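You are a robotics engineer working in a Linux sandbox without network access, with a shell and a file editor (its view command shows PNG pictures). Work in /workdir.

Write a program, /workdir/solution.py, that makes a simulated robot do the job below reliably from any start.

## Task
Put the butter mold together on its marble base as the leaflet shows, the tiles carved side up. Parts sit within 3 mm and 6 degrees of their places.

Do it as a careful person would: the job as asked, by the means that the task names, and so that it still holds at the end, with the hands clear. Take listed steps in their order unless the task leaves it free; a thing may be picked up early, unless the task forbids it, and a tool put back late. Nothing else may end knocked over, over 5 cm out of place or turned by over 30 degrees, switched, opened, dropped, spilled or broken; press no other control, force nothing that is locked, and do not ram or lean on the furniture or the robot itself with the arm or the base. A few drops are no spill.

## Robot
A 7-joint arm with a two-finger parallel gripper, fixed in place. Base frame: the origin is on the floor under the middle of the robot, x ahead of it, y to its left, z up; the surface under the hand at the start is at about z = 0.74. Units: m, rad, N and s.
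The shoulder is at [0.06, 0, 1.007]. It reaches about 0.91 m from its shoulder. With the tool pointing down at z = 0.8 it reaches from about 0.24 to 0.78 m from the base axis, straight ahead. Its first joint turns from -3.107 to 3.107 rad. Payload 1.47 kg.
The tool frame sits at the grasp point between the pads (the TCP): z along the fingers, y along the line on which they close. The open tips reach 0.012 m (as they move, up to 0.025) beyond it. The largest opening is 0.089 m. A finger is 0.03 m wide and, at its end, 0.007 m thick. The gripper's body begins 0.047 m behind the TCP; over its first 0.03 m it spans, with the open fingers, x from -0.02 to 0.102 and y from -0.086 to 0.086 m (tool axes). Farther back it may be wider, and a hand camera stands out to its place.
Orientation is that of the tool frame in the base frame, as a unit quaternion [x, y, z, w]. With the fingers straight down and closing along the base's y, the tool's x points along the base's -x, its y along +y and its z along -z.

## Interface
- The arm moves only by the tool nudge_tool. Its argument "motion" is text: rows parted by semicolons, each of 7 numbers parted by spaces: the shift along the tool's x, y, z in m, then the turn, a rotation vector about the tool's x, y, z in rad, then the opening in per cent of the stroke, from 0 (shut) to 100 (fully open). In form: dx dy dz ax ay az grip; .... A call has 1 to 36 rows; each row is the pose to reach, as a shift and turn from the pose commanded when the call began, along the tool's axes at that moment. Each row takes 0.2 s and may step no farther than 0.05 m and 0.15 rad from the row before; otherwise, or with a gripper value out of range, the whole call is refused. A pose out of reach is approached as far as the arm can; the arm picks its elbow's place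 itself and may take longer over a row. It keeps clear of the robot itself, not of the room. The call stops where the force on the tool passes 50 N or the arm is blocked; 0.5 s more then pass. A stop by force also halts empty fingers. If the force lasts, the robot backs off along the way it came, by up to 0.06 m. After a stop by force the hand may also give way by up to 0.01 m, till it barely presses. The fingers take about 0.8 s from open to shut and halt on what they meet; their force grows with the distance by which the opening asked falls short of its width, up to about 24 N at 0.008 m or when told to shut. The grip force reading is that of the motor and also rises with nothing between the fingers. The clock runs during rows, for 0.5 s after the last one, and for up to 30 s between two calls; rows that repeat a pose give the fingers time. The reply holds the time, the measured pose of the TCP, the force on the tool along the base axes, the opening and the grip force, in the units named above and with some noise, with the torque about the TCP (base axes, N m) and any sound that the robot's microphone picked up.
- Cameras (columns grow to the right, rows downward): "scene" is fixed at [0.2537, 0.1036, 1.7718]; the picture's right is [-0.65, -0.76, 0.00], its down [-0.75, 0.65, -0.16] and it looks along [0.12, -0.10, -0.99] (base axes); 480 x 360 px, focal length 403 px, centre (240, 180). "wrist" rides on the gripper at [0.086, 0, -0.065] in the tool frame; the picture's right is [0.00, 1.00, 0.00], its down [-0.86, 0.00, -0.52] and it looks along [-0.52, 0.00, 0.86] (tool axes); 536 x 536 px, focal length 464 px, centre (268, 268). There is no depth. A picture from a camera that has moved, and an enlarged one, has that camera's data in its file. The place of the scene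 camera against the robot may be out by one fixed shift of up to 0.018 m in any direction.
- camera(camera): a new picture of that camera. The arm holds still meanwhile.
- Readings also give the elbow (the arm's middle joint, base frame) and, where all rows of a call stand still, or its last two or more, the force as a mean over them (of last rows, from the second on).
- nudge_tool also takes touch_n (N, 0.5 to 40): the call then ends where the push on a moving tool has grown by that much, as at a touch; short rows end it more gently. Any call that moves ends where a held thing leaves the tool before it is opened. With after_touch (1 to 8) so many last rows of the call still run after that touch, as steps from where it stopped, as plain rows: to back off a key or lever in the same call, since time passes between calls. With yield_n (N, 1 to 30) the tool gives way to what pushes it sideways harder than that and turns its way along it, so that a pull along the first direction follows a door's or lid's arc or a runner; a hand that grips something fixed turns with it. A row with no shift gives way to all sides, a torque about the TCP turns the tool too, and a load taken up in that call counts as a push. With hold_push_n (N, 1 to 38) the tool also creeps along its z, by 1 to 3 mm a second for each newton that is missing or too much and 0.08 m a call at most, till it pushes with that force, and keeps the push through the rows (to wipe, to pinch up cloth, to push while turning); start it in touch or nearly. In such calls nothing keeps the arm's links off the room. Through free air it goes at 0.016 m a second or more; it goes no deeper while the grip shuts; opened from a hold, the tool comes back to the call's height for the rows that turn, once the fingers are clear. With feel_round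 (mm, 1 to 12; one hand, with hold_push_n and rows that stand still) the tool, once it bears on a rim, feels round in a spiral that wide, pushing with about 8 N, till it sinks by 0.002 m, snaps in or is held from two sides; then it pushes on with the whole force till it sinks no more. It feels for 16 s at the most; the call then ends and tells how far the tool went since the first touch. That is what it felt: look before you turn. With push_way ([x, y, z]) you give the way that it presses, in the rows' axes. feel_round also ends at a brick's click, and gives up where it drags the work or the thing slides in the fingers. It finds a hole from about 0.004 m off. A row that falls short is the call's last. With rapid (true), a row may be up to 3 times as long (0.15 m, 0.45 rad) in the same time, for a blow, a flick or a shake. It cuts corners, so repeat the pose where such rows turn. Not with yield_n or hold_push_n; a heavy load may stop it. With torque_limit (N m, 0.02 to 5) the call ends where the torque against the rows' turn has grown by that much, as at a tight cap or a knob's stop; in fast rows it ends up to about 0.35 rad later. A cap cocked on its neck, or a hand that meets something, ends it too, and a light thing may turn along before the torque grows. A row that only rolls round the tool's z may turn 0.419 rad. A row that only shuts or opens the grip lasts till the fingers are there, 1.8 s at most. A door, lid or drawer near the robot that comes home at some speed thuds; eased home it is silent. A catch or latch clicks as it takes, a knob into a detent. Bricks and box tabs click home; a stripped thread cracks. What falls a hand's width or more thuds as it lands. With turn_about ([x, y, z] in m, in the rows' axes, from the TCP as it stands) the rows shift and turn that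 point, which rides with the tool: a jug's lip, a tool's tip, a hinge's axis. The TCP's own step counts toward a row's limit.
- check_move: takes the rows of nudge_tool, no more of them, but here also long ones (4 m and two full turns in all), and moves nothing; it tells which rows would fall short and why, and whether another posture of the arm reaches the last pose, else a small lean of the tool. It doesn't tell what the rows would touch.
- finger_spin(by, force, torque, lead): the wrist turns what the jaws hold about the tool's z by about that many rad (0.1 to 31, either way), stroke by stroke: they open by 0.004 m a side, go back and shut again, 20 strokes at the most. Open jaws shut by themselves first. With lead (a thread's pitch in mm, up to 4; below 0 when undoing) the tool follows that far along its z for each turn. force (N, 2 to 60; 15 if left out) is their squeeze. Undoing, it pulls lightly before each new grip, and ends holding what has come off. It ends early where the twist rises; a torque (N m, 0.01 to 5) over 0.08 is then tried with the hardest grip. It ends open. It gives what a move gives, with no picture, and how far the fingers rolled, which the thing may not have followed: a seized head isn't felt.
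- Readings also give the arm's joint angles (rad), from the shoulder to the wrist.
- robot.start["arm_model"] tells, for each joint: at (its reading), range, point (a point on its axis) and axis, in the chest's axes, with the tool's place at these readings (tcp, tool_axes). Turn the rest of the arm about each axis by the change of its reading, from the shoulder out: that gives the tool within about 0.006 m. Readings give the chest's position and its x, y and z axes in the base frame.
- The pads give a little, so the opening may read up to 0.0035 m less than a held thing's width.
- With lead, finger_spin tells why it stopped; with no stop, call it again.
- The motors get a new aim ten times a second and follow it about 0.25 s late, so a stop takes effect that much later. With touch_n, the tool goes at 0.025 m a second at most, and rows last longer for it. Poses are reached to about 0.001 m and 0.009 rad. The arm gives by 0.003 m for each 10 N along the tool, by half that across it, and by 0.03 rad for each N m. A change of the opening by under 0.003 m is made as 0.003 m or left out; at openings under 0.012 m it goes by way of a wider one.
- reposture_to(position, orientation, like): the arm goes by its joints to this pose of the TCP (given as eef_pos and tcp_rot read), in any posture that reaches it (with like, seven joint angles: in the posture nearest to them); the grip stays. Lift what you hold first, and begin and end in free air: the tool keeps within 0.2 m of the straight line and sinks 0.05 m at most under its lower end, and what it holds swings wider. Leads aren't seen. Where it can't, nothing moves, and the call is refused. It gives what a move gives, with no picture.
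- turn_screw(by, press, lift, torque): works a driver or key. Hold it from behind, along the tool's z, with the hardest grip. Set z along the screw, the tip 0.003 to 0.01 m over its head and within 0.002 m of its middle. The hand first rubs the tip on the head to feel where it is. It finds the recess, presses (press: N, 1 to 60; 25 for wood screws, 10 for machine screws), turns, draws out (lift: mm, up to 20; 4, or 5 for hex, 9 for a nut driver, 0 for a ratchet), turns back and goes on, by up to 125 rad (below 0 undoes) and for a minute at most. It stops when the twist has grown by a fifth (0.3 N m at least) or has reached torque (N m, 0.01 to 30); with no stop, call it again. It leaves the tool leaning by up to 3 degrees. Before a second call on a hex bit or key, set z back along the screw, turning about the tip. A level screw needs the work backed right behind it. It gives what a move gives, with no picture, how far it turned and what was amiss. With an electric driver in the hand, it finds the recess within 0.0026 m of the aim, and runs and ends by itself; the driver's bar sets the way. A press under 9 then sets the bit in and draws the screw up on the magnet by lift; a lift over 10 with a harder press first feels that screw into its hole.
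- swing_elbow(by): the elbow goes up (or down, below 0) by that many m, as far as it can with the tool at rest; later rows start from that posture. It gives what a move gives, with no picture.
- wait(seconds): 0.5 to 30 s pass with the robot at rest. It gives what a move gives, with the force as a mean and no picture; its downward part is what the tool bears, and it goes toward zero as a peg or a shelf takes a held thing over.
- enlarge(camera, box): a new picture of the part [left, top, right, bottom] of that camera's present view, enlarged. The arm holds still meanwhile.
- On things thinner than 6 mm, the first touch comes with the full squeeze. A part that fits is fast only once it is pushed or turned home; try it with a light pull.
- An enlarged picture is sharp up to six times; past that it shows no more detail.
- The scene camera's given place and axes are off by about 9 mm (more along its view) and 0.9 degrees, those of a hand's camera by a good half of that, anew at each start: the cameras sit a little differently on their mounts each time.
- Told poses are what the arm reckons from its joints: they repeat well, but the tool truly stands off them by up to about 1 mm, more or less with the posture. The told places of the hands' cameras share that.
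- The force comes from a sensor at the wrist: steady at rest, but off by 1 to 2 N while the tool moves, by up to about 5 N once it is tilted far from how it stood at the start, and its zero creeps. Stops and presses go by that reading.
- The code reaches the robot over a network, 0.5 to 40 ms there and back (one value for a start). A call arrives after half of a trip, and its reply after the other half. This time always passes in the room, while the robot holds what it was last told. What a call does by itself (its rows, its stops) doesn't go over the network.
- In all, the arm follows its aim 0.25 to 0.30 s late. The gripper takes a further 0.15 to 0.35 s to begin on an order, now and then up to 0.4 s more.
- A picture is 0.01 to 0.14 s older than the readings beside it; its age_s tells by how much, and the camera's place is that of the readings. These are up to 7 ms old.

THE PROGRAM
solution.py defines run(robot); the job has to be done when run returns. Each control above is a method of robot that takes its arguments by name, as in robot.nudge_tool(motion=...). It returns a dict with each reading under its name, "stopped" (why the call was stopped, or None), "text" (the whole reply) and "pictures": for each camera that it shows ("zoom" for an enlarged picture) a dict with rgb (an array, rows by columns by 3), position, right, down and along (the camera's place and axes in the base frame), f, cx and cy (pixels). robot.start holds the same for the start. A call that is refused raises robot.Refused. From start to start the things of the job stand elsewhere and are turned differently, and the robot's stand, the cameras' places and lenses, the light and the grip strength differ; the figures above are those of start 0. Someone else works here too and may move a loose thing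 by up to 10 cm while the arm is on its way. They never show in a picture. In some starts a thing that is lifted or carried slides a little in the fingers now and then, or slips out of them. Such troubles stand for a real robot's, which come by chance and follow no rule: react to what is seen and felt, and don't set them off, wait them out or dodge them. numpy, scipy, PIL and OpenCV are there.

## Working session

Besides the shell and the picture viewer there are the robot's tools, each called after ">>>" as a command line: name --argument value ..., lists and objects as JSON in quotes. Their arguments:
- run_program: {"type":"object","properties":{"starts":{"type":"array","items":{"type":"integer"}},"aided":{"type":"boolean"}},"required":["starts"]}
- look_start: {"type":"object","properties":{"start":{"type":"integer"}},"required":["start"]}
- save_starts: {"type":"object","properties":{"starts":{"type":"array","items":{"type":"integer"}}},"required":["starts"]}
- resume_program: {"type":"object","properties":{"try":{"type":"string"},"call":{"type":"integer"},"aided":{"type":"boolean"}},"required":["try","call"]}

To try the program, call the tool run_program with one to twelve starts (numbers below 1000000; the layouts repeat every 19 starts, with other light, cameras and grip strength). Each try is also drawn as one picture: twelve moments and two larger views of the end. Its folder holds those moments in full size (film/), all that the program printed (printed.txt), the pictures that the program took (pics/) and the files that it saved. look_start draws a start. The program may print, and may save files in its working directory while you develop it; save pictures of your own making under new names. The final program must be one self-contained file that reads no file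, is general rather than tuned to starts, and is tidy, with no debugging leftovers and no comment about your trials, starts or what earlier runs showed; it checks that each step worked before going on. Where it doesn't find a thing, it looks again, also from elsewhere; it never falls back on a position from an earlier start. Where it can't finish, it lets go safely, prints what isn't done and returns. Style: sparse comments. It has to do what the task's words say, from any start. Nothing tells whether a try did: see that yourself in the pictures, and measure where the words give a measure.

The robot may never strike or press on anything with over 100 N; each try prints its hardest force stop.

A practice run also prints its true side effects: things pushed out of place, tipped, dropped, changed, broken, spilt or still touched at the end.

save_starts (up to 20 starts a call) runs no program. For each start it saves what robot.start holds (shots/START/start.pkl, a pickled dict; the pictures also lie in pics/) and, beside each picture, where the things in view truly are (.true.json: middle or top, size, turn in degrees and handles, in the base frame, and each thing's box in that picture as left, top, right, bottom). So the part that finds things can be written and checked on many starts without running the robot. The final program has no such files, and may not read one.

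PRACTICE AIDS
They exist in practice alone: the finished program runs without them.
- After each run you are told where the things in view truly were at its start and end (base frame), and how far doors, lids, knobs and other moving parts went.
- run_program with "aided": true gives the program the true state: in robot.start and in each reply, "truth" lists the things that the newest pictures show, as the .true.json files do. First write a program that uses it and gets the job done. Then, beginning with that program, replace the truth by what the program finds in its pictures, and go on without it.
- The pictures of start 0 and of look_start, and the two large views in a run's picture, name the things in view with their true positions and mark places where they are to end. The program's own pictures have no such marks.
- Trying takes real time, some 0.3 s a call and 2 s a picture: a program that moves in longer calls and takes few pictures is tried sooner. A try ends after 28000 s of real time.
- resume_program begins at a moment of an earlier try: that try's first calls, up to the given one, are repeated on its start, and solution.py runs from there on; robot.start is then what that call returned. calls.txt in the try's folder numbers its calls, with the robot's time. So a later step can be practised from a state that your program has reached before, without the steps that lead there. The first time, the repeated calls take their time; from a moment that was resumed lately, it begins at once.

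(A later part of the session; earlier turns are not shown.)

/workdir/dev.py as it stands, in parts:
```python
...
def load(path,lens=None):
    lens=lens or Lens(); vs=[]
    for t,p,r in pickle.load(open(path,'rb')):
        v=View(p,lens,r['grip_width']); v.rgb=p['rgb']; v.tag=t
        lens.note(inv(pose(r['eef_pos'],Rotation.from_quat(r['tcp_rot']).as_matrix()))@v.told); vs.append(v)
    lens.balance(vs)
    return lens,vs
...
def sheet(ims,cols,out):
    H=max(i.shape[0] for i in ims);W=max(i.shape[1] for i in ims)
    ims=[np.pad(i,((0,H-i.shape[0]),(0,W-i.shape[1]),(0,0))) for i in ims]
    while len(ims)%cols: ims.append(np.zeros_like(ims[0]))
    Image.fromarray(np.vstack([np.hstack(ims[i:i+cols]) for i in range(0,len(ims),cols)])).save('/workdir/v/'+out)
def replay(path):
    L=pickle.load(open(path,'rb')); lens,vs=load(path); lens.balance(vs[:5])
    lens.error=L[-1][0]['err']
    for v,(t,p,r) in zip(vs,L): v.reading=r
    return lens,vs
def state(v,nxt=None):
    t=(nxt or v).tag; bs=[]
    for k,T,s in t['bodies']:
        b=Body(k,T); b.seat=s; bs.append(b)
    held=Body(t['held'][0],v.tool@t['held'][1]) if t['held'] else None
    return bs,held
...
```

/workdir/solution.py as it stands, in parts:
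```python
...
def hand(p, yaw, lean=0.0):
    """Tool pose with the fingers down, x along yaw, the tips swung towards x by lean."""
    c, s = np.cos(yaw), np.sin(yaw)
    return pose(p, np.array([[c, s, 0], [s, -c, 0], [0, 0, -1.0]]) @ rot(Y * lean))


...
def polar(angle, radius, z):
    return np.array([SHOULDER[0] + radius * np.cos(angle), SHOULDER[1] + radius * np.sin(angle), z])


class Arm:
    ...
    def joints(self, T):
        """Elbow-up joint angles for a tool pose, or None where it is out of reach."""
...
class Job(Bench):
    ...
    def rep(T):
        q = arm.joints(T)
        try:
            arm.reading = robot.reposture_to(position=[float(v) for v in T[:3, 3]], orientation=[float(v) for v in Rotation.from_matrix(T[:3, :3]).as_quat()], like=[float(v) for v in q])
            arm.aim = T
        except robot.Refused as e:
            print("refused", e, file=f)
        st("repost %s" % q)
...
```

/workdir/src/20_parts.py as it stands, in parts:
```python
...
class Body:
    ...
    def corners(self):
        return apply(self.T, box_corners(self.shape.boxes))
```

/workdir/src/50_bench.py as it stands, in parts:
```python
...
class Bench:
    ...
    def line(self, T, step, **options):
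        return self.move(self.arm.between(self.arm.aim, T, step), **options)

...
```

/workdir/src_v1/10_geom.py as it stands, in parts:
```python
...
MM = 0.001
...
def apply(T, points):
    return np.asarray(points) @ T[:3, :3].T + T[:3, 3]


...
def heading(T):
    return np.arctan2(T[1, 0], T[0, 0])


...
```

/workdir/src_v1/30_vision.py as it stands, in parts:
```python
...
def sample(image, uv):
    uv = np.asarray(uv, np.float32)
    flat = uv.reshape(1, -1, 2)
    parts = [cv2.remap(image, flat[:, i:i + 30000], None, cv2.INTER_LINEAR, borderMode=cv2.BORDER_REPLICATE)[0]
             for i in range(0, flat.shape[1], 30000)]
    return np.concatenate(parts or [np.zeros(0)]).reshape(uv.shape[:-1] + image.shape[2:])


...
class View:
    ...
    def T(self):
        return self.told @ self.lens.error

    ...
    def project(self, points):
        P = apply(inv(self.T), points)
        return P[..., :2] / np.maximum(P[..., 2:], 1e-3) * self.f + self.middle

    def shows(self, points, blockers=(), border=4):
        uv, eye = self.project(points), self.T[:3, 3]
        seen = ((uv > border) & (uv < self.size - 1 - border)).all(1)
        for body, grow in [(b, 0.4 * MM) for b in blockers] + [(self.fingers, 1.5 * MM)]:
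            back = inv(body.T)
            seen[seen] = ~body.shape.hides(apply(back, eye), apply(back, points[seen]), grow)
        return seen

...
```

```bash
cd /workdir && cat src/60_job.py hooks.py dev.py sm.py src/expbase.py; ls runs | tail -30; nproc; free -g
```

```text
# ---------------------------------------------------------------- the job

HOVER = 0.004
TAKES_PER_PART = 7


class Job(Bench):
    # ---- picking

    def choose(self, kind):
        """The part to move next and how."""
        parts, seats = [p for p in self.parts if p.kind == kind and p.seat is None], self.open_seats(kind)
        plans = {(p, s): self.planner.carry(kind, p.T, self.seat_pose(kind, s), self.bodies(p), True) for p in parts for s in seats}

        def effort(pair):
            return min(plans[pair].cost, 20) + 0.3 * np.linalg.norm(pair[0].centre - self.seat_pose(kind, pair[1])[:3, 3])

        pairs = min((list(zip(parts, order)) for order in permutations(seats)), key=lambda pairs: sum(map(effort, pairs)))
        for part, seat in sorted(pairs, key=effort):
            plan = plans[part, seat]
            plan.seat = seat
            if plan.cost > 2.6:
                plan = min(plan, self.planner.detour(part, [self.seat_pose(kind, seat)], self.bodies(part)), key=lambda p: p.cost)
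            if np.isfinite(plan.cost):
                return part, plan
        raise Stuck("a %s %s" % (NAMES[kind], "cannot be grasped where it lies" if parts else "was not found"))

    def confirm(self, part, view):
        """Fits a loose part to a close picture; True if it lies as the plan assumed."""
        others = self.bodies(part)
        seen, quality = settle(part, [view], others, 0.007)
        if quality < 0.7:
            tilted = settle(part, [view], others, 0.007, loose=True)
            seen, quality = tilted if tilted[1] > quality + 0.15 else (seen, quality)
        if quality > 0.45 and part.kind == "tile":
            seen.T = carved_side_out(seen, view, others)
        change = untwist(inv(part.T) @ seen.T)
        note("  seen", change * 1000, round(quality, 2))
        if quality <= 0.45:
            self.lose(part)
            return False
        part.T = seen.T
        return np.linalg.norm(change[:3]) < 0.005 and np.linalg.norm(change[3:]) < 0.15

    def take(self, part, plan):
        """Looks at the part again and picks it up; False if that has to be planned anew."""
        arm, grasp = self.arm, part.T @ plan.grip
        arm.opening = plan.width + plan.spare
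        back = np.clip(np.tan(hand_lean(grasp)), 0, 0.7) * rot(Z * hand_yaw(grasp))[:, 0]
        self.travel(shifted(grasp, 0.09 * (Z - back)))
        view = self.look()
        if not self.confirm(part, view):
            return False
        grasp = part.T @ plan.grip
        target = arm.aim_for(grasp, view.tool)
        above = shifted(target, 0.045 * Z)
        self.line(above, 0.02)
        stop = self.line(target, 0.005, touch_n=5)
        note("  approach stopped", arm.force, (arm.measured() - grasp)[:3, 3] * 1000) if stop else None
        if stop or not self.pinch(part, plan):
            self.planner.failed.append(grasp)
            arm.grip(max(plan.width + plan.spare, arm.width))
            self.move(self.rise(0.05))
            self.lose(part)
        return self.held is part

    def pinch(self, part, plan):
        """Shuts the fingers and checks, by their opening and by sight, that they have the part."""
        self.arm.grip(0)
        if not -0.004 < self.arm.width - plan.width < 0.002:
            note("  wrong width", self.arm.width * 1000)
            return False
        view = self.look()
        off = untwist(inv(part.T @ plan.grip) @ view.tool)
        body = Body(part.kind, view.tool @ twist([-off[0], 0, -off[2], 0, -off[4], 0]) @ inv(plan.grip) @ plan.turn)
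        pads = upright(*apply(view.tool, 0.017 * Z), hand_yaw(view.tool))
        fit = Fit([body], [view], pads, [0.002, 0.0004, 0.0006, 0.004, 0.006, 0.005], self.bodies(part), [0.004, 0.001, 0, 0, 0, 0])
        note("  pinch", round(self.arm.width * 1000, 1), fit.twist * 1000, round(fit.support, 2), fit.count)
        if fit.support < 0.35:
            return False
        self.grasp = self.hold = inv(view.tool) @ fit.D @ body.T
        self.held, self.held_width = part, self.arm.width
        return True

    # ---- placing

    def release(self):
        self.held.T, self.held = self.arm.measured() @ self.hold, None
        self.arm.grip(self.held_width + RELEASE_SPARE)
        self.move(self.rise(0.08))
        self.arm.resume()

    def align(self, kind, seat):
        """Brings the held part just over its seat, by sight."""
        arm, entry = self.arm, STEPS[kind][1] * MM
        for _ in range(3):
            self.travel(shifted(self.seat_pose(kind, seat), Z * (entry + 0.04)) @ inv(self.hold))
            view = self.look()
            self.fit_hold(view)
            if self.fit_mold(view):
                break
            self.find_mold()
        for step in range(4):
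            want = shifted(self.seat_pose(kind, seat), Z * (entry + HOVER)) @ inv(self.hold)
            target = arm.aim_for(want, view.tool, self.hold[:3, 3])
            error = untwist(inv(arm.aim) @ target)
            note("  steer", (apply(want, self.hold[:3, 3]) - apply(view.tool, self.hold[:3, 3])) * 1000, np.degrees(rotvec(want[:3, :3] @ view.tool[:3, :3].T)))
            if step and np.abs(target - arm.aim)[:2, 3].max() < MM / 2 and not np.any(np.abs(error[3:]) > 1e-4):
                break
            self.move(arm.between(arm.aim, target, 0.01) + [target], touch_n=5)
            if step < 2 or np.linalg.norm(error[:3]) > 0.002:
                view = self.look()
                self.fit_hold(view)
                self.fit_mold(view)
            else:
                break

    def lower(self, kind, seat):
        """Lets the held part down into its seat, feeling round where it catches; True once it is down."""
        arm, free = self.arm, self.arm.force[2]
        depth = (self.seat_pose(kind, seat) @ inv(self.hold))[2, 3]

        def descend(force):
            left = arm.measured()[2, 3] - depth
            self.line(shifted(arm.aim, -Z * max(left + 0.003, MM)), 0.002 if left < 0.025 else 0.003, touch_n=force)
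            note("  down", round((arm.measured()[2, 3] - depth) * 1000, 1), arm.force)
            return arm.measured()[2, 3] - depth

        left = descend(4)
        for _ in range(2 if kind != "tile" else 1):
            if left > min(0.45 * STEPS[kind][1], 4) * MM:
                before = arm.measured()
                self.move([arm.aim] * 3, hold_push_n=8, feel_round=3, push_way=[float(v) for v in -arm.aim[2, :3]])
                note("  felt", (arm.measured() - before)[:3, 3] * 1000, arm.force, (arm.reading["stopped"] or "")[18:70])
                arm.unload(free)
                left = descend(6)
        return left < 0.006

    def insert(self, part, seat):
        for _ in range(3):
            self.align(part.kind, seat)
            if self.lower(part.kind, seat):
                self.release()
                return self.check_seat(part, seat)
        self.put_aside()

    def check_seat(self, part, seat):
        """Counts the part as seated if a picture shows it there."""
        view = self.look()
        if not self.fit_mold(view):
            self.find_mold()
            view = self.around(part.centre, 0.22, (0,))[0]
        T = self.seen_at_seat(part, seat, view)
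        if T is None:
            self.lose(part)
        else:
            part.T, part.seat = T, seat if np.allclose(T, self.seat_pose(part.kind, seat)) else None

    def seen_at_seat(self, part, seat, view):
        """The seat's pose if the part is in it, the part's pose if it stands proud, None if it is not there."""
        ideal, others = Body(part.kind, self.seat_pose(part.kind, seat)), self.bodies(part)
        frame = upright(*ideal.centre, heading(ideal.T))
        there = Fit([ideal], [view], frame, [0.0005, 0.0005, 0.0004, 0.004, 0.004, 0.01], others, [0.0007, 0.0007, 0, 0, 0, 0])
        free = Fit([ideal], [view], frame, [0.002, 0.002, 0.006, 0.08, 0.08, 0.05], others, [0.001, 0.001, 0.007, 0, 0, 0])
        note("  seated", round(there.support, 2), there.count, "free", free.twist * 1000, round(free.support, 2))
        proud = free.twist[2] > 2 * MM or free.twist[2] > 0.6 * MM and np.linalg.norm(free.twist[3:5]) > 0.045
        if proud and free.support > max(there.support + 0.15, 0.6):
            return free.D @ ideal.T
        return ideal.T if there.support > 0.4 or there.count < 30 else None

    def set_down(self, goal):
        self.travel(goal @ inv(self.hold))
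        view = self.look()
        self.fit_hold(view)
        target = self.arm.aim_for(goal @ inv(self.hold), view.tool, self.hold[:3, 3])
        self.line(shifted(target, 0.012 * Z), 0.01, touch_n=5)
        stop = self.line(shifted(target, -0.006 * Z), 0.002, touch_n=3)
        note("  set down", bool(stop), (self.arm.measured() - target)[:3, 3] * 1000)
        self.release()

    def put_aside(self):
        """Stands the held part on the table, as it hangs in the hand."""
        part, T = self.held, self.arm.measured() @ self.hold
        up = max(UP, key=lambda up: UP[up][2] @ T[2, :3])
        spots = list(self.planner.spots(part.kind, up, T[:3, 3], self.bodies())) or [part.T]
        self.set_down(min(spots, key=lambda S: self.planner.posture(S @ inv(self.hold)) + np.linalg.norm(untwist(inv(T) @ S))))

    def step(self, kind):
        part, plan = self.choose(kind)
        note(kind, part.centre * 1000, "seat", plan.seat, "cost %.1f" % plan.cost, "lean %.0f" % np.degrees(hand_lean(part.T @ plan.grip)),
             "t", self.arm.reading["time"])
        try:
            if self.take(part, plan):
                self.set_down(plan.goal) if plan.seat is None else self.insert(part, plan.seat)
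        except Slipped:
            part.T, self.held = self.arm.measured() @ self.hold, None
            note("  SLIPPED", part.centre * 1000)
            self.lose(part)

    def work(self):
        self.survey()
        for kind in STEPS:
            self.hunt(kind)
        for kind in STEPS:
            for _ in range(TAKES_PER_PART * len(STEPS[kind][0])):
                if self.open_seats(kind):
                    self.step(kind)
            if self.open_seats(kind):
                raise Stuck("a %s would not go in" % NAMES[kind])
        self.inspect()

    def inspect(self):
        """A last look at the whole mold."""
        for view in self.around(self.base.centre + 0.04 * Z, 0.3, (0,)):
            if not self.fit_mold(view):
                print("The finished mold does not look as it should.")

    def withdraw(self):
        """Lets go of whatever is held and takes the hand away."""
        try:
            if self.held:
                self.put_aside()
        except Slipped:
            self.held = None
        self.move(self.rise(0.05) or [self.arm.aim])


def run(robot):
    job = Job(robot)
    try:
        job.work()
    except (Stuck, robot.Refused) as trouble:
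        left = ["%d x %s" % (len(job.open_seats(kind)), NAMES[kind]) for kind in STEPS if job.open_seats(kind)]
        print("Not finished, because %s. Still to be placed: %s." % (trouble, ", ".join(left)))
    job.withdraw()


import pickle as _pk, time as _time
np.set_printoptions(precision=1, suppress=True, linewidth=200)
_LOG = []
_T = {"cam": 0.0, "move": 0.0, "n": 0}
_NOTES = open("notes.txt", "w")
def note(*words):
    print("[%d]" % (len(_LOG) - 1), *words, file=_NOTES, flush=True)
def _look(self):
    t0 = _time.time()
    p = self.robot.camera(camera="wrist")["pictures"]["wrist"]
    _T["cam"] += _time.time() - t0
    view = View(p, self.lens, self.arm.width)
    self.lens.note(inv(self.arm.measured()) @ view.told)
    _LOG.append((dict(err=self.lens.error, mount=self.lens.mount, bodies=[(b.kind, b.T.copy(), b.seat) for b in self.bodies()], held=self.held and (self.held.kind, self.hold.copy())), p, {k: v for k, v in self.arm.reading.items() if k not in ("pictures", "text")}))
    view.n = len(_LOG) - 1
    return view
Bench.look = _look
_send = Arm.send
def _timed(self, *a, **k):
    t0 = _time.time()
    r = _send(self, *a, **k)
    _T["move"] += _time.time() - t0
    _T["n"] += 1
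    _T["sim"] = self.reading["time"]
    return r
Arm.send = _timed
_run = run
def run(robot):
    t0 = _time.time()
    try:
        _run(robot)
    finally:
        note("wall", round(_time.time() - t0), {k: round(v) for k, v in _T.items()})
        _pk.dump(_LOG, open("log.pkl", "wb"))
        _pk.dump(dict(robot.start), open("start.pkl", "wb"))
import sys,pickle,json,time,glob
for f in sorted(glob.glob('/workdir/src/[1-9]*.py')): exec(compile(open(f).read(),f,'exec'))
from PIL import Image
np.set_printoptions(precision=2,suppress=True,linewidth=200)
NAMES={'marble mold base':'base','carved tile':'tile','grooved side':'side','end board':'end','thin divider':'divider','pinned clamp':'clamp','triple presser':'presser','slotted holder':'holder'}
def truth_bodies(things):
    out=[]
    for t in things:
        k=NAMES.get(t['name'])
        if k: out.append(Body(k,upright(*t['centre'][:2],t['foot_top_z'][0],np.radians(t['yaw']+(90 if k in('end','divider','clamp') else 0)))))
    return out
def truth(s): return truth_bodies(json.load(open(f'/workdir/shots/{s%19}/pics/000_scene.true.json'))['things'])
def load(path,lens=None):
    lens=lens or Lens(); vs=[]
    for t,p,r in pickle.load(open(path,'rb')):
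        v=View(p,lens,r['grip_width']); v.rgb=p['rgb']; v.tag=t
        lens.note(inv(pose(r['eef_pos'],Rotation.from_quat(r['tcp_rot']).as_matrix()))@v.told); vs.append(v)
    lens.balance(vs)
    return lens,vs
def draw(v,groups,blockers=(),s=1,hand=False,gain=1.2):
    im=cv2.resize(np.clip(getattr(v,"rgb",v.image)*float(gain),0,255).astype(np.uint8),None,fx=s,fy=s,interpolation=cv2.INTER_CUBIC)
    for g in groups:
        g=g if isinstance(g,list) else [g]
        P,uv,n=v.outline(g,[b for b in blockers if b not in g])
        if len(P)==0: continue
        off,ok=v.match(uv,n,1.0); ok&=abs(off)<.9
        for p,o in zip(uv,ok): cv2.circle(im,tuple(int(x) for x in (((p+.5)*s-.5)*16).round()),10 if s<2 else 14,(0,255,255) if o else (255,0,255),-1,cv2.LINE_AA,4)
    if hand:
        cs,_=cv2.findContours(cv2.resize(1-v.mask([]),None,fx=s,fy=s),cv2.RETR_LIST,cv2.CHAIN_APPROX_NONE); cv2.drawContours(im,cs,-1,(0,255,0))
    return im
def sheet(ims,cols,out):
    H=max(i.shape[0] for i in ims);W=max(i.shape[1] for i in ims)
    ims=[np.pad(i,((0,H-i.shape[0]),(0,W-i.shape[1]),(0,0))) for i in ims]
    while len(ims)%cols: ims.append(np.zeros_like(ims[0]))
    Image.fromarray(np.vstack([np.hstack(ims[i:i+cols]) for i in range(0,len(ims),cols)])).save('/workdir/v/'+out)
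def replay(path):
    L=pickle.load(open(path,'rb')); lens,vs=load(path); lens.balance(vs[:5])
    lens.error=L[-1][0]['err']
    for v,(t,p,r) in zip(vs,L): v.reading=r
    return lens,vs
def state(v,nxt=None):
    t=(nxt or v).tag; bs=[]
    for k,T,s in t['bodies']:
        b=Body(k,T); b.seat=s; bs.append(b)
    held=Body(t['held'][0],v.tool@t['held'][1]) if t['held'] else None
    return bs,held
def show(vs,idx,cols=3,out='a.png',s=1,after=False,gain=1.2,plain=False):
    ims=[]
    for i in idx:
        v=vs[i]; bs,held=state(v,vs[i+1] if after and i+1<len(vs) and bool(vs[i+1].tag['held'])==bool(v.tag['held']) else None)
        al=bs+([held] if held else [])
        im=draw(v,[] if plain else al,al,s,gain=gain); cv2.putText(im,str(i),(5,22),0,.7,(255,255,0),2); ims.append(im)
    sheet(ims,cols,out)
class FakeRobot:
    def __init__(s,start): s.start=start
def job_at(run,i=-1,nsurvey=16):
    s=int(run.split('start')[1]); lens,vs=replay('runs/%s/log.pkl'%run)
    import os
    st=pickle.load(open('runs/%s/start.pkl'%run if os.path.exists('runs/%s/start.pkl'%run) else 'shots/%d/start.pkl'%(s%19),'rb'))
    j=Job(FakeRobot(st)); j.lens=lens
    def setb(bs):
        j.base=bs[0]; j.holder=next((b for b in bs if b.kind=='holder'),None); j.parts=[b for b in bs if b.kind not in('base','holder')]
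    setb(state(vs[min(nsurvey,len(vs)-1)])[0]); j.table=j.base.T[2,3]
    j.planner=Planner(j.arm,Floor(vs[:nsurvey],j.table,j.base,j.bodies()),j.table)
    setb(state(vs[i])[0]); j.arm.reading=vs[i].reading; j.arm.aim=j.arm.measured()
    return j,vs
def floor_pic(j,extra=()):
    f=j.planner.floor; im=np.zeros(f.distance.shape+(3,),np.uint8); im[f.distance<=0]=200; im[f.distance>0]=(90,60,60)
    for b in j.bodies()+list(extra):
        for c in b.corners: cv2.fillConvexPoly(im,cv2.convexHull(f.cells(c)),(200,120,40) if b.kind not in('base','holder') else (120,120,220))
    cv2.circle(im,tuple(int(v) for v in f.cells(np.r_[SHOULDER,0])),20,(255,255,0),1)
    return np.ascontiguousarray(im.transpose(1,0,2)[::-1,::-1])
def note(*w): print(*w)
import sys,re,glob,os
for d in sorted(glob.glob('runs/%s_start*'%sys.argv[1]),key=os.path.getmtime):
    if len(sys.argv)>2 and d.split('start')[1] not in sys.argv[2:]: continue
    L=open(d+'/notes.txt').read().splitlines() if os.path.exists(d+'/notes.txt') else []
    out=[];felt=[];cur='';n=0;started=False;mins={}
    for l in L:
        t=re.sub(r'\s+',' ',l); w=t.split(' ')
        if len(w)<2: continue
        k=w[1]; num=lambda x:[float(v) for v in re.findall(r'-?\d+\.\d*|-?\d+',x)]
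        if k in('tile','side','end','divider','clamp','presser'):
            cur=k;n+=1;started=True
            if 'seat None' in t or not re.search(r'lean -?[0-9] ',t): out.append(t)
        elif k=='felt': felt.append(cur[:3])
        elif k in('steer','down','lens'): pass
        elif k=='found':
            if started or float(w[-1])<0.55: out.append(t)
        elif k=='seen':
            q=float(w[-1]); mins['seen']=min(mins.get('seen',1),q)
            if q<0.55 or max(map(abs,num(t)[1:4]))>3: out.append(cur+t)
        elif k=='pinch':
            q=float(w[-2]); mins['pinch']=min(mins.get('pinch',1),q)
            if q<0.6 or abs(num(t)[2])>2: out.append(cur+t)
        elif k=='seated':
            q=float(w[2]); mins['seat']=min(mins.get('seat',1),q)
            if q<0.65 or float(w[-1])>q+0.15: out.append(cur+t)
        elif k=='mold':
            q=float(w[-2]); mins['mold']=min(mins.get('mold',1),q)
            if q<0.5: out.append(cur+t)
        elif k=='hold':
            if float(w[-2])<0.6 or max(map(abs,num(t)[3:6]))>3: out.append(cur+t)
        elif k=='wall': mins['wall']=w[2]
        else: out.append(cur+t[:170])
    pr=open(d+'/printed.txt').read().strip()
    print('==',d[5:],'takes',n,'felt',','.join(felt),' '.join('%s %s'%kv for kv in mins.items()),pr[-400:])
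    for o in out[:int(os.environ.get('N',14))]: print('   ',o)
import numpy as np, time, os, pickle
from scipy.spatial.transform import Rotation as Rot
np.set_printoptions(precision=2,suppress=True,linewidth=200)
SH=np.array([0.06,0.0])
def wrap(a): return (a+np.pi)%(2*np.pi)-np.pi
def down(yaw):
    c,s=np.cos(yaw),np.sin(yaw)
    return np.array([[c,s,0],[s,-c,0],[0,0,-1.]])
def yaw_of(R): return np.arctan2(R[1,0]+R[0,1],R[0,0]-R[1,1])
def az(p): return np.arctan2(p[1]-SH[1],p[0]-SH[0])
class A:
    def __init__(s,robot):
        s.robot=robot; s.r=robot.start; s.p=np.array(s.r['eef_pos']); s.R=Rot.from_quat(s.r['tcp_rot']).as_matrix(); s.g=100; s.log=[]
    def rows(s,path,**kw):
        while path:
            part,path=path[:36],path[36:]
            t=';'.join('%.6f %.6f %.6f %.6f %.6f %.6f %.1f'%(*(s.R.T@(p-s.p)),*Rot.from_matrix(s.R.T@R).as_rotvec(),s.g) for p,R in part)
            s.r=s.robot.nudge_tool(motion=t,**kw); s.p,s.R=part[-1]
            if s.r['stopped']: print('stopped',s.r['stopped']); s.p=np.array(s.r['eef_pos']); s.R=Rot.from_quat(s.r['tcp_rot']).as_matrix(); break
        return s.r
    def go(s,p,R,**kw):
        p=np.array(p,float)
        y0=yaw_of(s.R); y1=yaw_of(R)
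        q7=s.r['joint angles'][6]
        f0=wrap(y0-az(s.p)+q7)-q7; f1=wrap(y1-az(p))
        ya,yb=az(s.p)+f0,az(p)+f1
        ta=Rot.from_matrix(down(y0).T@s.R).as_rotvec(); tb=Rot.from_matrix(down(y1).T@R).as_rotvec()
        n=int(max(np.linalg.norm(p-s.p)/0.04,(abs(yb-ya)+np.linalg.norm(tb-ta))/0.14))+1
        return s.rows([(s.p+(p-s.p)*u,down(ya+(yb-ya)*u)@Rot.from_rotvec(ta+(tb-ta)*u).as_matrix()) for u in np.arange(1,n+1)/n],**kw)
    def pic(s,tag,box=None):
        c=(s.robot.camera(camera='wrist')['pictures']['wrist'] if box is None else s.robot.enlarge(camera='wrist',box=box)['pictures']['zoom'])
        s.log.append((tag,c,{k:v for k,v in s.r.items() if k not in('pictures','text')}))
        return c
    def look(s,c,yaw,dist,pitch=0):
        R=down(yaw)@Rot.from_rotvec([0,pitch,0]).as_matrix()
        p=np.array(c)-R@(np.array([-0.517,0,0.856])*dist+np.array([0.086,0,-0.065]))
        if np.linalg.norm(p-s.p)>0.15: s.go([*s.p[:2],max(s.p[2],0.88)],s.R); s.go([*p[:2],max(p[2],0.88)],R)
        return s.go(p,R)
010_start17
010_start2
010_start4
010_start7
010_start9
011_start15
012_start0
012_start1
012_start10
012_start12
012_start15
012_start17
012_start18
012_start2
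012_start3
012_start4
012_start5
012_start6
013_start6
014_start1
014_start6
015_start19
015_start21
015_start23
015_start29
015_start31
015_start34
015_start36
015_start37
016_start6
2
               total        used        free      shared  buff/cache   available
Mem:               3           0           3           0           0           3
Swap:              0           0           0
```

```bash
cd /workdir && tail -50 solution.py; cat runs/016_start6/printed.txt; ls start0/pics; python3 -c "
import json;d=json.load(open('start0/pics/000_scene.true.json')) if False else json.load(open('shots/0/pics/000_scene.true.json'))
for t in d['things']: print(t)
"
```

```text
        except Slipped:
            self.held = None
        self.move(self.rise(0.05) or [self.arm.aim])


def run(robot):
    job = Job(robot)
    try:
        job.work()
    except (Stuck, robot.Refused) as trouble:
        left = ["%d x %s" % (len(job.open_seats(kind)), NAMES[kind]) for kind in STEPS if job.open_seats(kind)]
        print("Not finished, because %s. Still to be placed: %s." % (trouble, ", ".join(left)))
    job.withdraw()

def run(robot):
    np.set_printoptions(precision=2, suppress=True, linewidth=200)
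    j = Job(robot); arm = j.arm
    f = open("notes.txt", "w")
    def st(tag, T=None):
        r = arm.reading
        print(tag, "t", r["time"], np.array(r["joint angles"]), "elbow", np.array(r["elbow"]), "off", untwist(inv(T if T is not None else arm.aim) @ arm.measured()) * 1000, (r["stopped"] or "")[:80], file=f, flush=True)
    def rep(T):
        q = arm.joints(T)
        try:
            arm.reading = robot.reposture_to(position=[float(v) for v in T[:3, 3]], orientation=[float(v) for v in Rotation.from_matrix(T[:3, :3]).as_quat()], like=[float(v) for v in q])
            arm.aim = T
        except robot.Refused as e:
            print("refused", e, file=f)
        st("repost %s" % q)
    def swing():
        try:
            arm.reading = robot.swing_elbow(by=0.3)
        except robot.Refused as e:
            print("refused", e, file=f)
        st("swing")
    st("start")
    for r, a, yaw, lean in ((0.34, -0.3, -0.3, 0.85), (0.36, 0, 2.1, 0.2), (0.36, 0, -2.1, 0.2), (0.6, 0.2, 0.2, 0)):
        rep(hand(polar(a, r, 0.98), yaw, lean))
    print(arm.reading["text"], file=f)
    arm.send([arm.aim]); st("still")
    for mode in (swing, lambda: rep(arm.aim)):
        for r, a, yaw, lean in ((0.36, 0, 2.1, 0.2), (0.33, 0, -2.1, 0.5), (0.6, 0.2, 1.5, 0), (0.37, -0.1, -2, 0), (0.5, 0.4, 2.4, 0)):
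            j.travel(hand(polar(a, r, 0.93), yaw, lean)); st("travel")
            mode()
            arm.send([arm.aim]); st("  still")
    for r in (0.26, 0.237, 0.22, 0.2):
        T = hand(polar(0.7, r, 0.86), 0.9, 0)
        j.travel(T); st("near %.2f %s" % (r, arm.joints(T)), T)
        rows = " ".join("%.5f" % v for v in untwist(inv(arm.aim) @ shifted(T, -0.095 * Z))) + " 50"
        print(robot.check_move(motion=rows)["text"][:300], file=f)
Traceback (most recent call last):
  File "solution.py", line 1617, in run
    rep(hand(polar(a, r, 0.98), yaw, lean))
    ~~~^^^^^^^^^^^^^^^^^^^^^^^^^^^^^^^^^^^^
  File "solution.py", line 1604, in rep
    arm.reading = robot.reposture_to(position=[float(v) for v in T[:3, 3]], orientation=[float(v) for v in Rotation.from_matrix(T[:3, :3]).as_quat()], like=[float(v) for v in q])
                                                                                                                                                                               ^
TypeError: 'NoneType' object is not iterable
000_scene.json
000_scene.png
000_wrist.json
000_wrist.png
{'name': 'marble mold base', 'centre': [0.471, 0.005, 0.758], 'size': [0.24, 0.12, 0.036], 'yaw': -94.0, 'tilt': 0, 'foot_top_z': [0.74, 0.776], 'box': [162, 103, 262, 191]}
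{'name': 'carved tile', 'centre': [0.552, -0.173, 0.748], 'size': [0.041, 0.041, 0.016], 'yaw': 75.0, 'tilt': 0, 'foot_top_z': [0.74, 0.756], 'box': [231, 73, 252, 94]}
{'name': 'carved tile', 'centre': [0.481, 0.208, 0.748], 'size': [0.041, 0.041, 0.016], 'yaw': 116.0, 'tilt': 0, 'foot_top_z': [0.74, 0.756], 'box': [137, 187, 155, 208]}
{'name': 'carved tile', 'centre': [0.63, -0.015, 0.748], 'size': [0.041, 0.041, 0.016], 'yaw': 13.0, 'tilt': 0, 'foot_top_z': [0.74, 0.756], 'box': [166, 89, 188, 111]}
{'name': 'grooved side', 'centre': [0.368, 0.326, 0.764], 'size': [0.198, 0.013, 0.048], 'yaw': -80.0, 'tilt': 0, 'foot_top_z': [0.74, 0.788], 'box': [107, 232, 160, 299]}
{'name': 'grooved side', 'centre': [0.304, 0.261, 0.764], 'size': [0.198, 0.013, 0.048], 'yaw': 84.0, 'tilt': 0, 'foot_top_z': [0.74, 0.788], 'box': [138, 267, 174, 293]}
{'name': 'end board', 'centre': [0.448, -0.19, 0.769], 'size': [0.009, 0.049, 0.048], 'yaw': -112.0, 'tilt': 0, 'foot_top_z': [0.745, 0.793], 'box': [268, 92, 279, 116]}
{'name': 'end board', 'centre': [0.434, -0.227, 0.769], 'size': [0.009, 0.049, 0.048], 'yaw': -112.0, 'tilt': 0, 'foot_top_z': [0.745, 0.793], 'box': [282, 87, 294, 111]}
{'name': 'thin divider', 'centre': [0.419, -0.264, 0.769], 'size': [0.005, 0.049, 0.048], 'yaw': -112.0, 'tilt': 0, 'foot_top_z': [0.745, 0.793], 'box': [297, 82, 308, 106]}
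{'name': 'thin divider', 'centre': [0.404, -0.301, 0.769], 'size': [0.005, 0.049, 0.048], 'yaw': -112.0, 'tilt': 0, 'foot_top_z': [0.745, 0.793], 'box': [311, 77, 322, 101]}
{'name': 'pinned clamp', 'centre': [0.359, -0.06, 0.755], 'size': [0.012, 0.068, 0.03], 'yaw': -175.0, 'tilt': 0, 'foot_top_z': [0.74, 0.77], 'box': [248, 152, 269, 174]}
{'name': 'pinned clamp', 'centre': [0.631, -0.238, 0.755], 'size': [0.012, 0.068, 0.03], 'yaw': -146.0, 'tilt': 0, 'foot_top_z': [0.74, 0.77], 'box': [235, 32, 245, 59]}
{'name': 'triple presser', 'centre': [0.305, 0.037, 0.769], 'size': [0.14, 0.041, 0.058], 'yaw': 95.0, 'tilt': 0, 'foot_top_z': [0.74, 0.798], 'box': [233, 179, 263, 211]}
{'name': 'thyme box', 'centre': [0.449, 0.505, 0.749], 'size': [0.09, 0.048, 0.018], 'yaw': 175.0, 'tilt': 0, 'foot_top_z': [0.74, 0.758], 'box': [43, 266, 81, 309]}
{'name': 'leaflet', 'centre': [0.776, 0.037, 0.873], 'size': [0.42, 0.193, 0.265], 'yaw': -92.0, 'tilt': 0, 'foot_top_z': [0.74, 1.005], 'box': [0, 0, 211, 144]}
{'name': 'red mailer right inner wall', 'centre': [0.405, 0.604, 0.741], 'handles': [[0.405, 0.582, 0.741]], 'moves': 'turns', 'axis': [-1.0, 0.0, 0.0], 'pivot': [0.405, 0.634, 0.741], 'now': 0.0, 'shut_open': [90.0, 0.0], 'box': [20, 306, 64, 354]}
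```

View /workdir/start0/pics/000_scene.png

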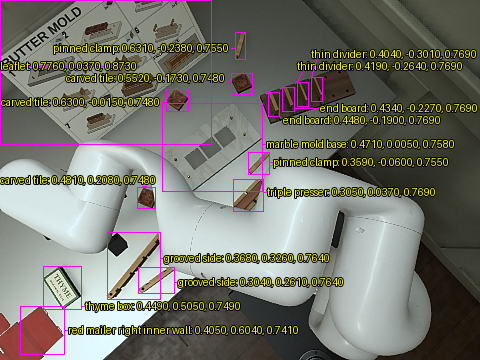

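```bash
cd /workdir && python3 - <<'E'
s=open('solution.py').read()
s=s.replace('rep(hand(polar(a, r, 0.98), yaw, lean))','rep(hand(polar(a, r, 1.1 if lean > 0.5 else 0.98), yaw, lean))')
s=s.replace("        q = arm.joints(T)\n        try:\n            arm.reading = robot.reposture_to","        q = arm.joints(T)\n        if q is None:\n            print('none', file=f); return\n        try:\n            arm.reading = robot.reposture_to")
open('solution.py','w').write(s)
E
```

```text
(no output)
```

>>> run_program --starts '[6]'

```text
start 6: the program ran to its end; ended at 102 s after 43 calls; force stops 0; side effects: none; picture: runs/017_start6/film.png
truly, at the start (base frame, m): marble mold base middle [0.432, -0.059, 0.758], turned -64.0 degrees; carved tile middle [0.625, 0.048, 0.748], turned 8.0 degrees; carved tile middle [0.537, 0.275, 0.748], turned 70.0 degrees; carved tile middle [0.559, 0.192, 0.748], turned -89.0 degrees; grooved side middle [0.41, 0.145, 0.764], turned -176.0 degrees; grooved side middle [0.375, 0.29, 0.764], turned 93.0 degrees; end board middle [0.538, -0.272, 0.769], turned -92.0 degrees; end board middle [0.537, -0.312, 0.769], turned -92.0 degrees; thin divider middle [0.535, -0.352, 0.769], turned -92.0 degrees; thin divider middle [0.534, -0.392, 0.769], turned -92.0 degrees; pinned clamp middle [0.348, -0.291, 0.755], turned 164.0 degrees; pinned clamp middle [0.59, -0.146, 0.755], turned 75.0 degrees; triple presser middle [0.36, -0.424, 0.769], turned 163.0 degrees
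truly, at the end (base frame, m): marble mold base middle [0.432, -0.059, 0.758], turned -64.0 degrees; carved tile middle [0.625, 0.048, 0.748], turned 8.0 degrees; carved tile middle [0.537, 0.275, 0.748], turned 70.0 degrees; carved tile middle [0.559, 0.192, 0.748], turned -89.0 degrees; grooved side middle [0.41, 0.145, 0.764], turned -176.0 degrees; grooved side middle [0.375, 0.29, 0.764], turned 93.0 degrees; end board middle [0.538, -0.272, 0.769], turned -92.0 degrees; end board middle [0.537, -0.312, 0.769], turned -92.0 degrees; thin divider middle [0.535, -0.352, 0.769], turned -92.0 degrees; thin divider middle [0.534, -0.392, 0.769], turned -92.0 degrees; pinned clamp middle [0.348, -0.291, 0.755], turned 164.0 degrees; pinned clamp middle [0.59, -0.146, 0.755], turned 75.0 degrees; triple presser middle [0.36, -0.424, 0.769], turned 163.0 degrees; thyme box middle [0.45, 0.455, 0.749], turned 175.0 degrees
truly, parts that move: red mailer right inner wall turns from 90 (shut) to 0 (open) degrees: 0 at the start, 0 to 0 on the way, 0 at the end
```

```bash
cd /workdir && cat runs/017_start6/notes.txt
```

```text
start t 0.0 [-1.18 -0.19 -0.02  1.94 -0.    1.4   1.94] elbow [0.06 0.   1.3 ] off [0. 0. 0. 0. 0. 0.] 
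repost [-0.3  -1.15  0.    2.85  0.    0.58 -0.  ] t 3.7 [-0.31 -1.15  0.01  2.85  0.01  0.59 -0.  ] elbow [-0.17  0.07  1.18] off [-0.31 -0.36  0.1  -3.63 -2.93  0.15] 
repost [-0.1  -0.29  0.    2.28  0.17  1.27 -2.26] t 7.0 [-0.08 -0.28 -0.02  2.28  0.16  1.26 -2.26] elbow [0.03 0.   1.3 ] off [-0.02  0.14  0.3   0.85 -1.75 -2.72] 
repost [ 0.1  -0.29  0.    2.28 -0.17  1.27  2.26] t 12.8 [ 0.07 -0.28  0.03  2.28 -0.16  1.27  2.25] elbow [ 0.03 -0.    1.3 ] off [-0.04  0.    0.2  -2.56  1.78 -0.2 ] 
repost [0.2  0.44 0.   1.41 0.   1.29 0.  ] t 16.1 [ 0.2   0.45  0.01  1.41 -0.    1.28 -0.  ] elbow [0.23 0.03 1.25] off [ 0.49 -0.1   0.5   1.99  0.2  -2.32] 
time: 16.1
eef_pos: [0.6485, 0.1194, 0.9795]
tcp_rot: [0.995, 0.101, 0.0, -0.001]
force: [-0.1, -0.1, -0.3]
torque: [0.02, -0.01, 0.01]
grip_width: 0.0888
finger_force: 0.0
joint angles: [0.195, 0.447, 0.005, 1.412, -0.002, 1.283, -0.002]
elbow: [0.2301, 0.0339, 1.2489]
chest position: [0.0001, 0.0001, 1.0069]
chest axes: [[1.0, 0.0, 0.0], [0.0, 1.0, 0.0], [0.0, 0.0, 1.0]]
still t 16.9 [ 0.2   0.45  0.01  1.41 -0.    1.28  0.  ] elbow [0.23 0.03 1.25] off [ 0.25  0.05  0.3   1.79  2.19 -0.33] 
travel t 20.9 [ 0.   -0.24 -0.09  2.39  0.16  1.11 -2.26] elbow [ 0.04 -0.01  1.3 ] off [ 0.16 -0.48  0.03  0.58 -1.68 -0.  ] 
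swing t 21.7 [ 0.   -0.24 -0.09  2.39  0.16  1.11 -2.26] elbow [ 0.04 -0.01  1.3 ] off [ 0.08 -0.17  0.12  0.4  -1.77  1.72] 
  still t 22.5 [ 0.   -0.24 -0.09  2.39  0.16  1.11 -2.26] elbow [ 0.04 -0.01  1.3 ] off [ 0.13 -0.26  0.13  0.4  -1.77  1.72] 
travel t 30.4 [-0.83 -0.31  1.    2.34 -0.14  1.28  2.27] elbow [0.05 0.08 1.29] off [ 0.15 -0.01  0.19  2.59 -0.17 -1.41] 
swing t 31.4 [-0.69 -0.26  0.89  2.34 -0.19  1.3   2.33] elbow [0.05 0.06 1.3 ] off [ 0.24  0.07  0.13  2.59 -0.17 -1.41] 
  still t 32.1 [-0.69 -0.26  0.89  2.34 -0.19  1.3   2.33] elbow [0.05 0.06 1.3 ] off [ 0.16  0.12  0.09  2.59 -0.17 -1.41] 
travel t 38.9 [-0.2   0.52  0.51  1.51 -0.27  1.18 -1.14] elbow [ 0.25 -0.01  1.24] off [-0.12 -0.23  0.4   0.1   2.83  1.36] 
swing t 40.0 [-0.02  0.48  0.28  1.52 -0.14  1.16 -1.21] elbow [0.24 0.01 1.24] off [-0.   -0.04  0.   -1.26  4.29  2.72] 
  still t 40.8 [-0.02  0.48  0.28  1.52 -0.14  1.16 -1.21] elbow [0.24 0.01 1.24] off [-0.11 -0.13  0.1  -1.36  1.46  2.72] 
travel t 46.5 [-0.14 -0.29  0.04  2.45  0.02  0.98  1.89] elbow [0.03 0.01 1.3 ] off [-0.15  0.24  0.   -1.2  -5.53  2.76] 
swing t 47.4 [-0.14 -0.29  0.04  2.45  0.02  0.98  1.89] elbow [0.03 0.01 1.3 ] off [-0.24  0.06  0.   -1.21 -5.53 -0.  ] 
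  still t 48.2 [-0.14 -0.29  0.04  2.45  0.02  0.98  1.89] elbow [0.03 0.01 1.3 ] off [-0.24  0.06  0.   -1.21 -5.53 -0.  ] 
travel t 55.4 [ 0.23  0.14  0.17  1.99 -0.03  1.02 -1.98] elbow [0.15 0.03 1.29] off [ 0.22  0.19 -0.1  -0.72 -1.86 -0.64] 
swing t 56.2 [ 0.23  0.14  0.17  1.99 -0.03  1.02 -1.98] elbow [0.15 0.03 1.29] off [ 0.16 -0.02  0.   -0.72 -1.86 -0.64] 
  still t 57.0 [ 0.23  0.14  0.17  1.99 -0.03  1.02 -1.98] elbow [0.15 0.03 1.29] off [ 0.16 -0.02 -0.1  -0.72 -1.86 -0.64] 
travel t 59.2 [-0.01 -0.24 -0.08  2.39  0.16  1.11 -2.27] elbow [ 0.04 -0.    1.3 ] off [ 0.33 -0.6   0.17  0.58 -1.68 -0.  ] 
repost [-0.09 -0.24  0.    2.38  0.18  1.12 -2.28] t 60.0 [-0.09 -0.24 -0.01  2.39  0.18  1.11 -2.28] elbow [0.04 0.   1.3 ] off [ 0.66  0.04  0.13  0.85 -1.75 -2.72] 
  still t 60.8 [-0.09 -0.24 -0.01  2.39  0.18  1.11 -2.28] elbow [0.04 0.   1.3 ] off [ 0.49 -0.06  0.1  -0.14 -3.48 -2.82] 
travel t 68.7 [-0.85 -0.32  1.02  2.34 -0.13  1.29  2.27] elbow [0.05 0.08 1.29] off [ 0.36 -0.37 -0.15 -2.84 -0.36  1.81] 
repost [ 0.24 -0.16  0.    2.33 -0.36  1.35  2.49] t 70.7 [ 0.22 -0.16  0.02  2.33 -0.35  1.35  2.48] elbow [0.07 0.   1.3 ] off [-0.17 -0.53  0.14 -2.16 -4.93  0.19] 
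  still t 71.5 [ 0.22 -0.16  0.02  2.33 -0.35  1.35  2.48] elbow [0.06 0.   1.3 ] off [-0.1  -0.4  -0.06 -2.16 -4.93  0.19] 
travel t 78.2 [ 0.32  0.47 -0.15  1.52  0.08  1.16 -1.35] elbow [0.23 0.05 1.24] off [-0.2   0.07  0.5   0.    0.    2.72] 
repost [ 0.2   0.47  0.    1.52  0.    1.15 -1.3 ] t 79.2 [ 0.19  0.47  0.01  1.52 -0.01  1.15 -1.29] elbow [0.24 0.03 1.24] off [-0.2  -0.03  0.1   0.    0.    2.72] 
  still t 80.0 [ 0.19  0.47  0.01  1.52 -0.01  1.15 -1.29] elbow [0.24 0.03 1.24] off [ 0.29 -0.06  0.    0.    0.    2.72] 
travel t 85.8 [ 0.09 -0.3  -0.18  2.45 -0.07  0.98  1.95] elbow [ 0.03 -0.01  1.3 ] off [ 0.16  0.2   0.4   1.68  1.08 -0.  ] 
repost [-0.1  -0.29  0.    2.45 -0.    0.98  1.9 ] t 86.8 [-0.1  -0.29 -0.    2.45 -0.    0.98  1.9 ] elbow [0.03 0.   1.3 ] off [-0.29  0.19  0.   -1.08  1.68 -1.68] 
  still t 87.5 [-0.09 -0.29 -0.    2.45 -0.    0.98  1.9 ] elbow [0.03 0.   1.3 ] off [-0.15  0.24  0.   -1.08  1.68 -1.68] 
travel t 94.7 [ 0.27  0.14  0.13  1.98 -0.03  1.02 -1.98] elbow [0.15 0.03 1.29] off [-0.01  0.68  0.    3.   -3.31  3.82] 
repost [ 0.4   0.13  0.    1.99  0.    1.02 -2.  ] t 95.6 [ 0.38  0.14  0.02  1.98 -0.01  1.02 -2.  ] elbow [0.14 0.03 1.29] off [-0.28  0.38  0.    3.73 -1.45 -3.23] 
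  still t 96.4 [ 0.38  0.14  0.02  1.98 -0.01  1.02 -2.  ] elbow [0.14 0.03 1.29] off [-0.08  0.46  0.    3.   -3.31 -3.23] 
near 0.26 [ 0.7  -0.6   0.    2.91 -0.    0.84 -0.2 ] t 99.5 [ 0.46 -0.62  0.28  2.9   0.21  0.85 -0.36] elbow [-0.06 -0.04  1.27] off [ 0.12 -0.17 -0.3  -1.74  3.6  -0.45] 
every row is in reach
near 0.24 [ 0.7  -0.72  0.    2.97 -0.    0.89 -0.2 ] t 100.5 [ 0.48 -0.74  0.26  2.97  0.22  0.9  -0.37] elbow [-0.09 -0.06  1.26] off [ 0.38 -0.52  0.7   0.06  4.47 -0.45] 
every row is in reach
near 0.22 [ 0.7  -0.82  0.    3.02 -0.    0.95 -0.2 ] t 101.5 [ 0.49 -0.84  0.25  3.02  0.23  0.96 -0.37] elbow [-0.11 -0.08  1.24] off [ 0.28  0.08  0.7   0.06  4.47 -0.45] 
every row is in reach
near 0.20 [ 0.7  -0.96  0.    3.07 -0.    1.02 -0.2 ] t 102.4 [ 0.51 -0.97  0.23  3.07  0.23  1.04 -0.37] elbow [-0.13 -0.09  1.21] off [-0.19  0.32  0.8   0.06  4.47 -0.45] 
every row is in reach
```

```bash
cd /workdir && cat > /tmp/h1.py <<'E'
exec(open('dev.py').read())
lens,vs=replay('runs/013_start6/log.pkl')
print(len(vs))
bs,_=state(vs[-1]); h=[b for b in bs if b.kind=='holder'][0]
print(h.T[:3,3],np.degrees(heading(h.T)))
sc=[(v.shows(h.corners.reshape(-1,3)).mean()/np.linalg.norm(v.T[:3,3]-h.centre),i) for i,v in enumerate(vs)]
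print(sorted(sc)[::-1][:12])
def ortho(v,T,z,hx=130,hy=50,s=4):
    xs=np.arange(-hx*s,hx*s)/s*MM; ys=np.arange(-hy*s,hy*s)/s*MM
    P=np.stack(np.broadcast_arrays(xs[None],ys[:,None],z*MM),-1)
    im=np.clip(sample(v.rgb.astype(np.float32),v.project(apply(T,P)))*1.8,0,255).astype(np.uint8)
    for x in range(-120,121,20): cv2.line(im,((x+hx)*s,0),((x+hx)*s,14),(0,255,255)); cv2.putText(im,str(x),((x+hx)*s-12,28),0,.4,(0,255,255))
    for y in range(-40,41,20): cv2.line(im,(0,(y+hy)*s),(14,(y+hy)*s),(0,255,255))
    return im
idx=[56]+[i for _,i in sorted(sc)[::-1] if i>56][:1]
print(idx)
sheet([ortho(vs[i],h.T,16) for i in idx],1,'a.png')
E
python3 /tmp/h1.py
```

```text
61
[ 0.53 -0.37  0.74] 88.21801159813464
[(np.float64(2.908878402558895), 52), (np.float64(2.318972031039101), 56), (np.float64(2.249856062141691), 48), (np.float64(2.0582137824877127), 42), (np.float64(1.911518969994119), 1), (np.float64(1.7542867183161241), 14), (np.float64(1.1261687813343528), 0), (np.float64(0.9028572020220776), 2), (np.float64(0.8756239245370575), 12), (np.float64(0.7183939411835458), 9), (np.float64(0.7061475089557243), 47), (np.float64(0.7022162307045833), 43)]
[56, 60]
```

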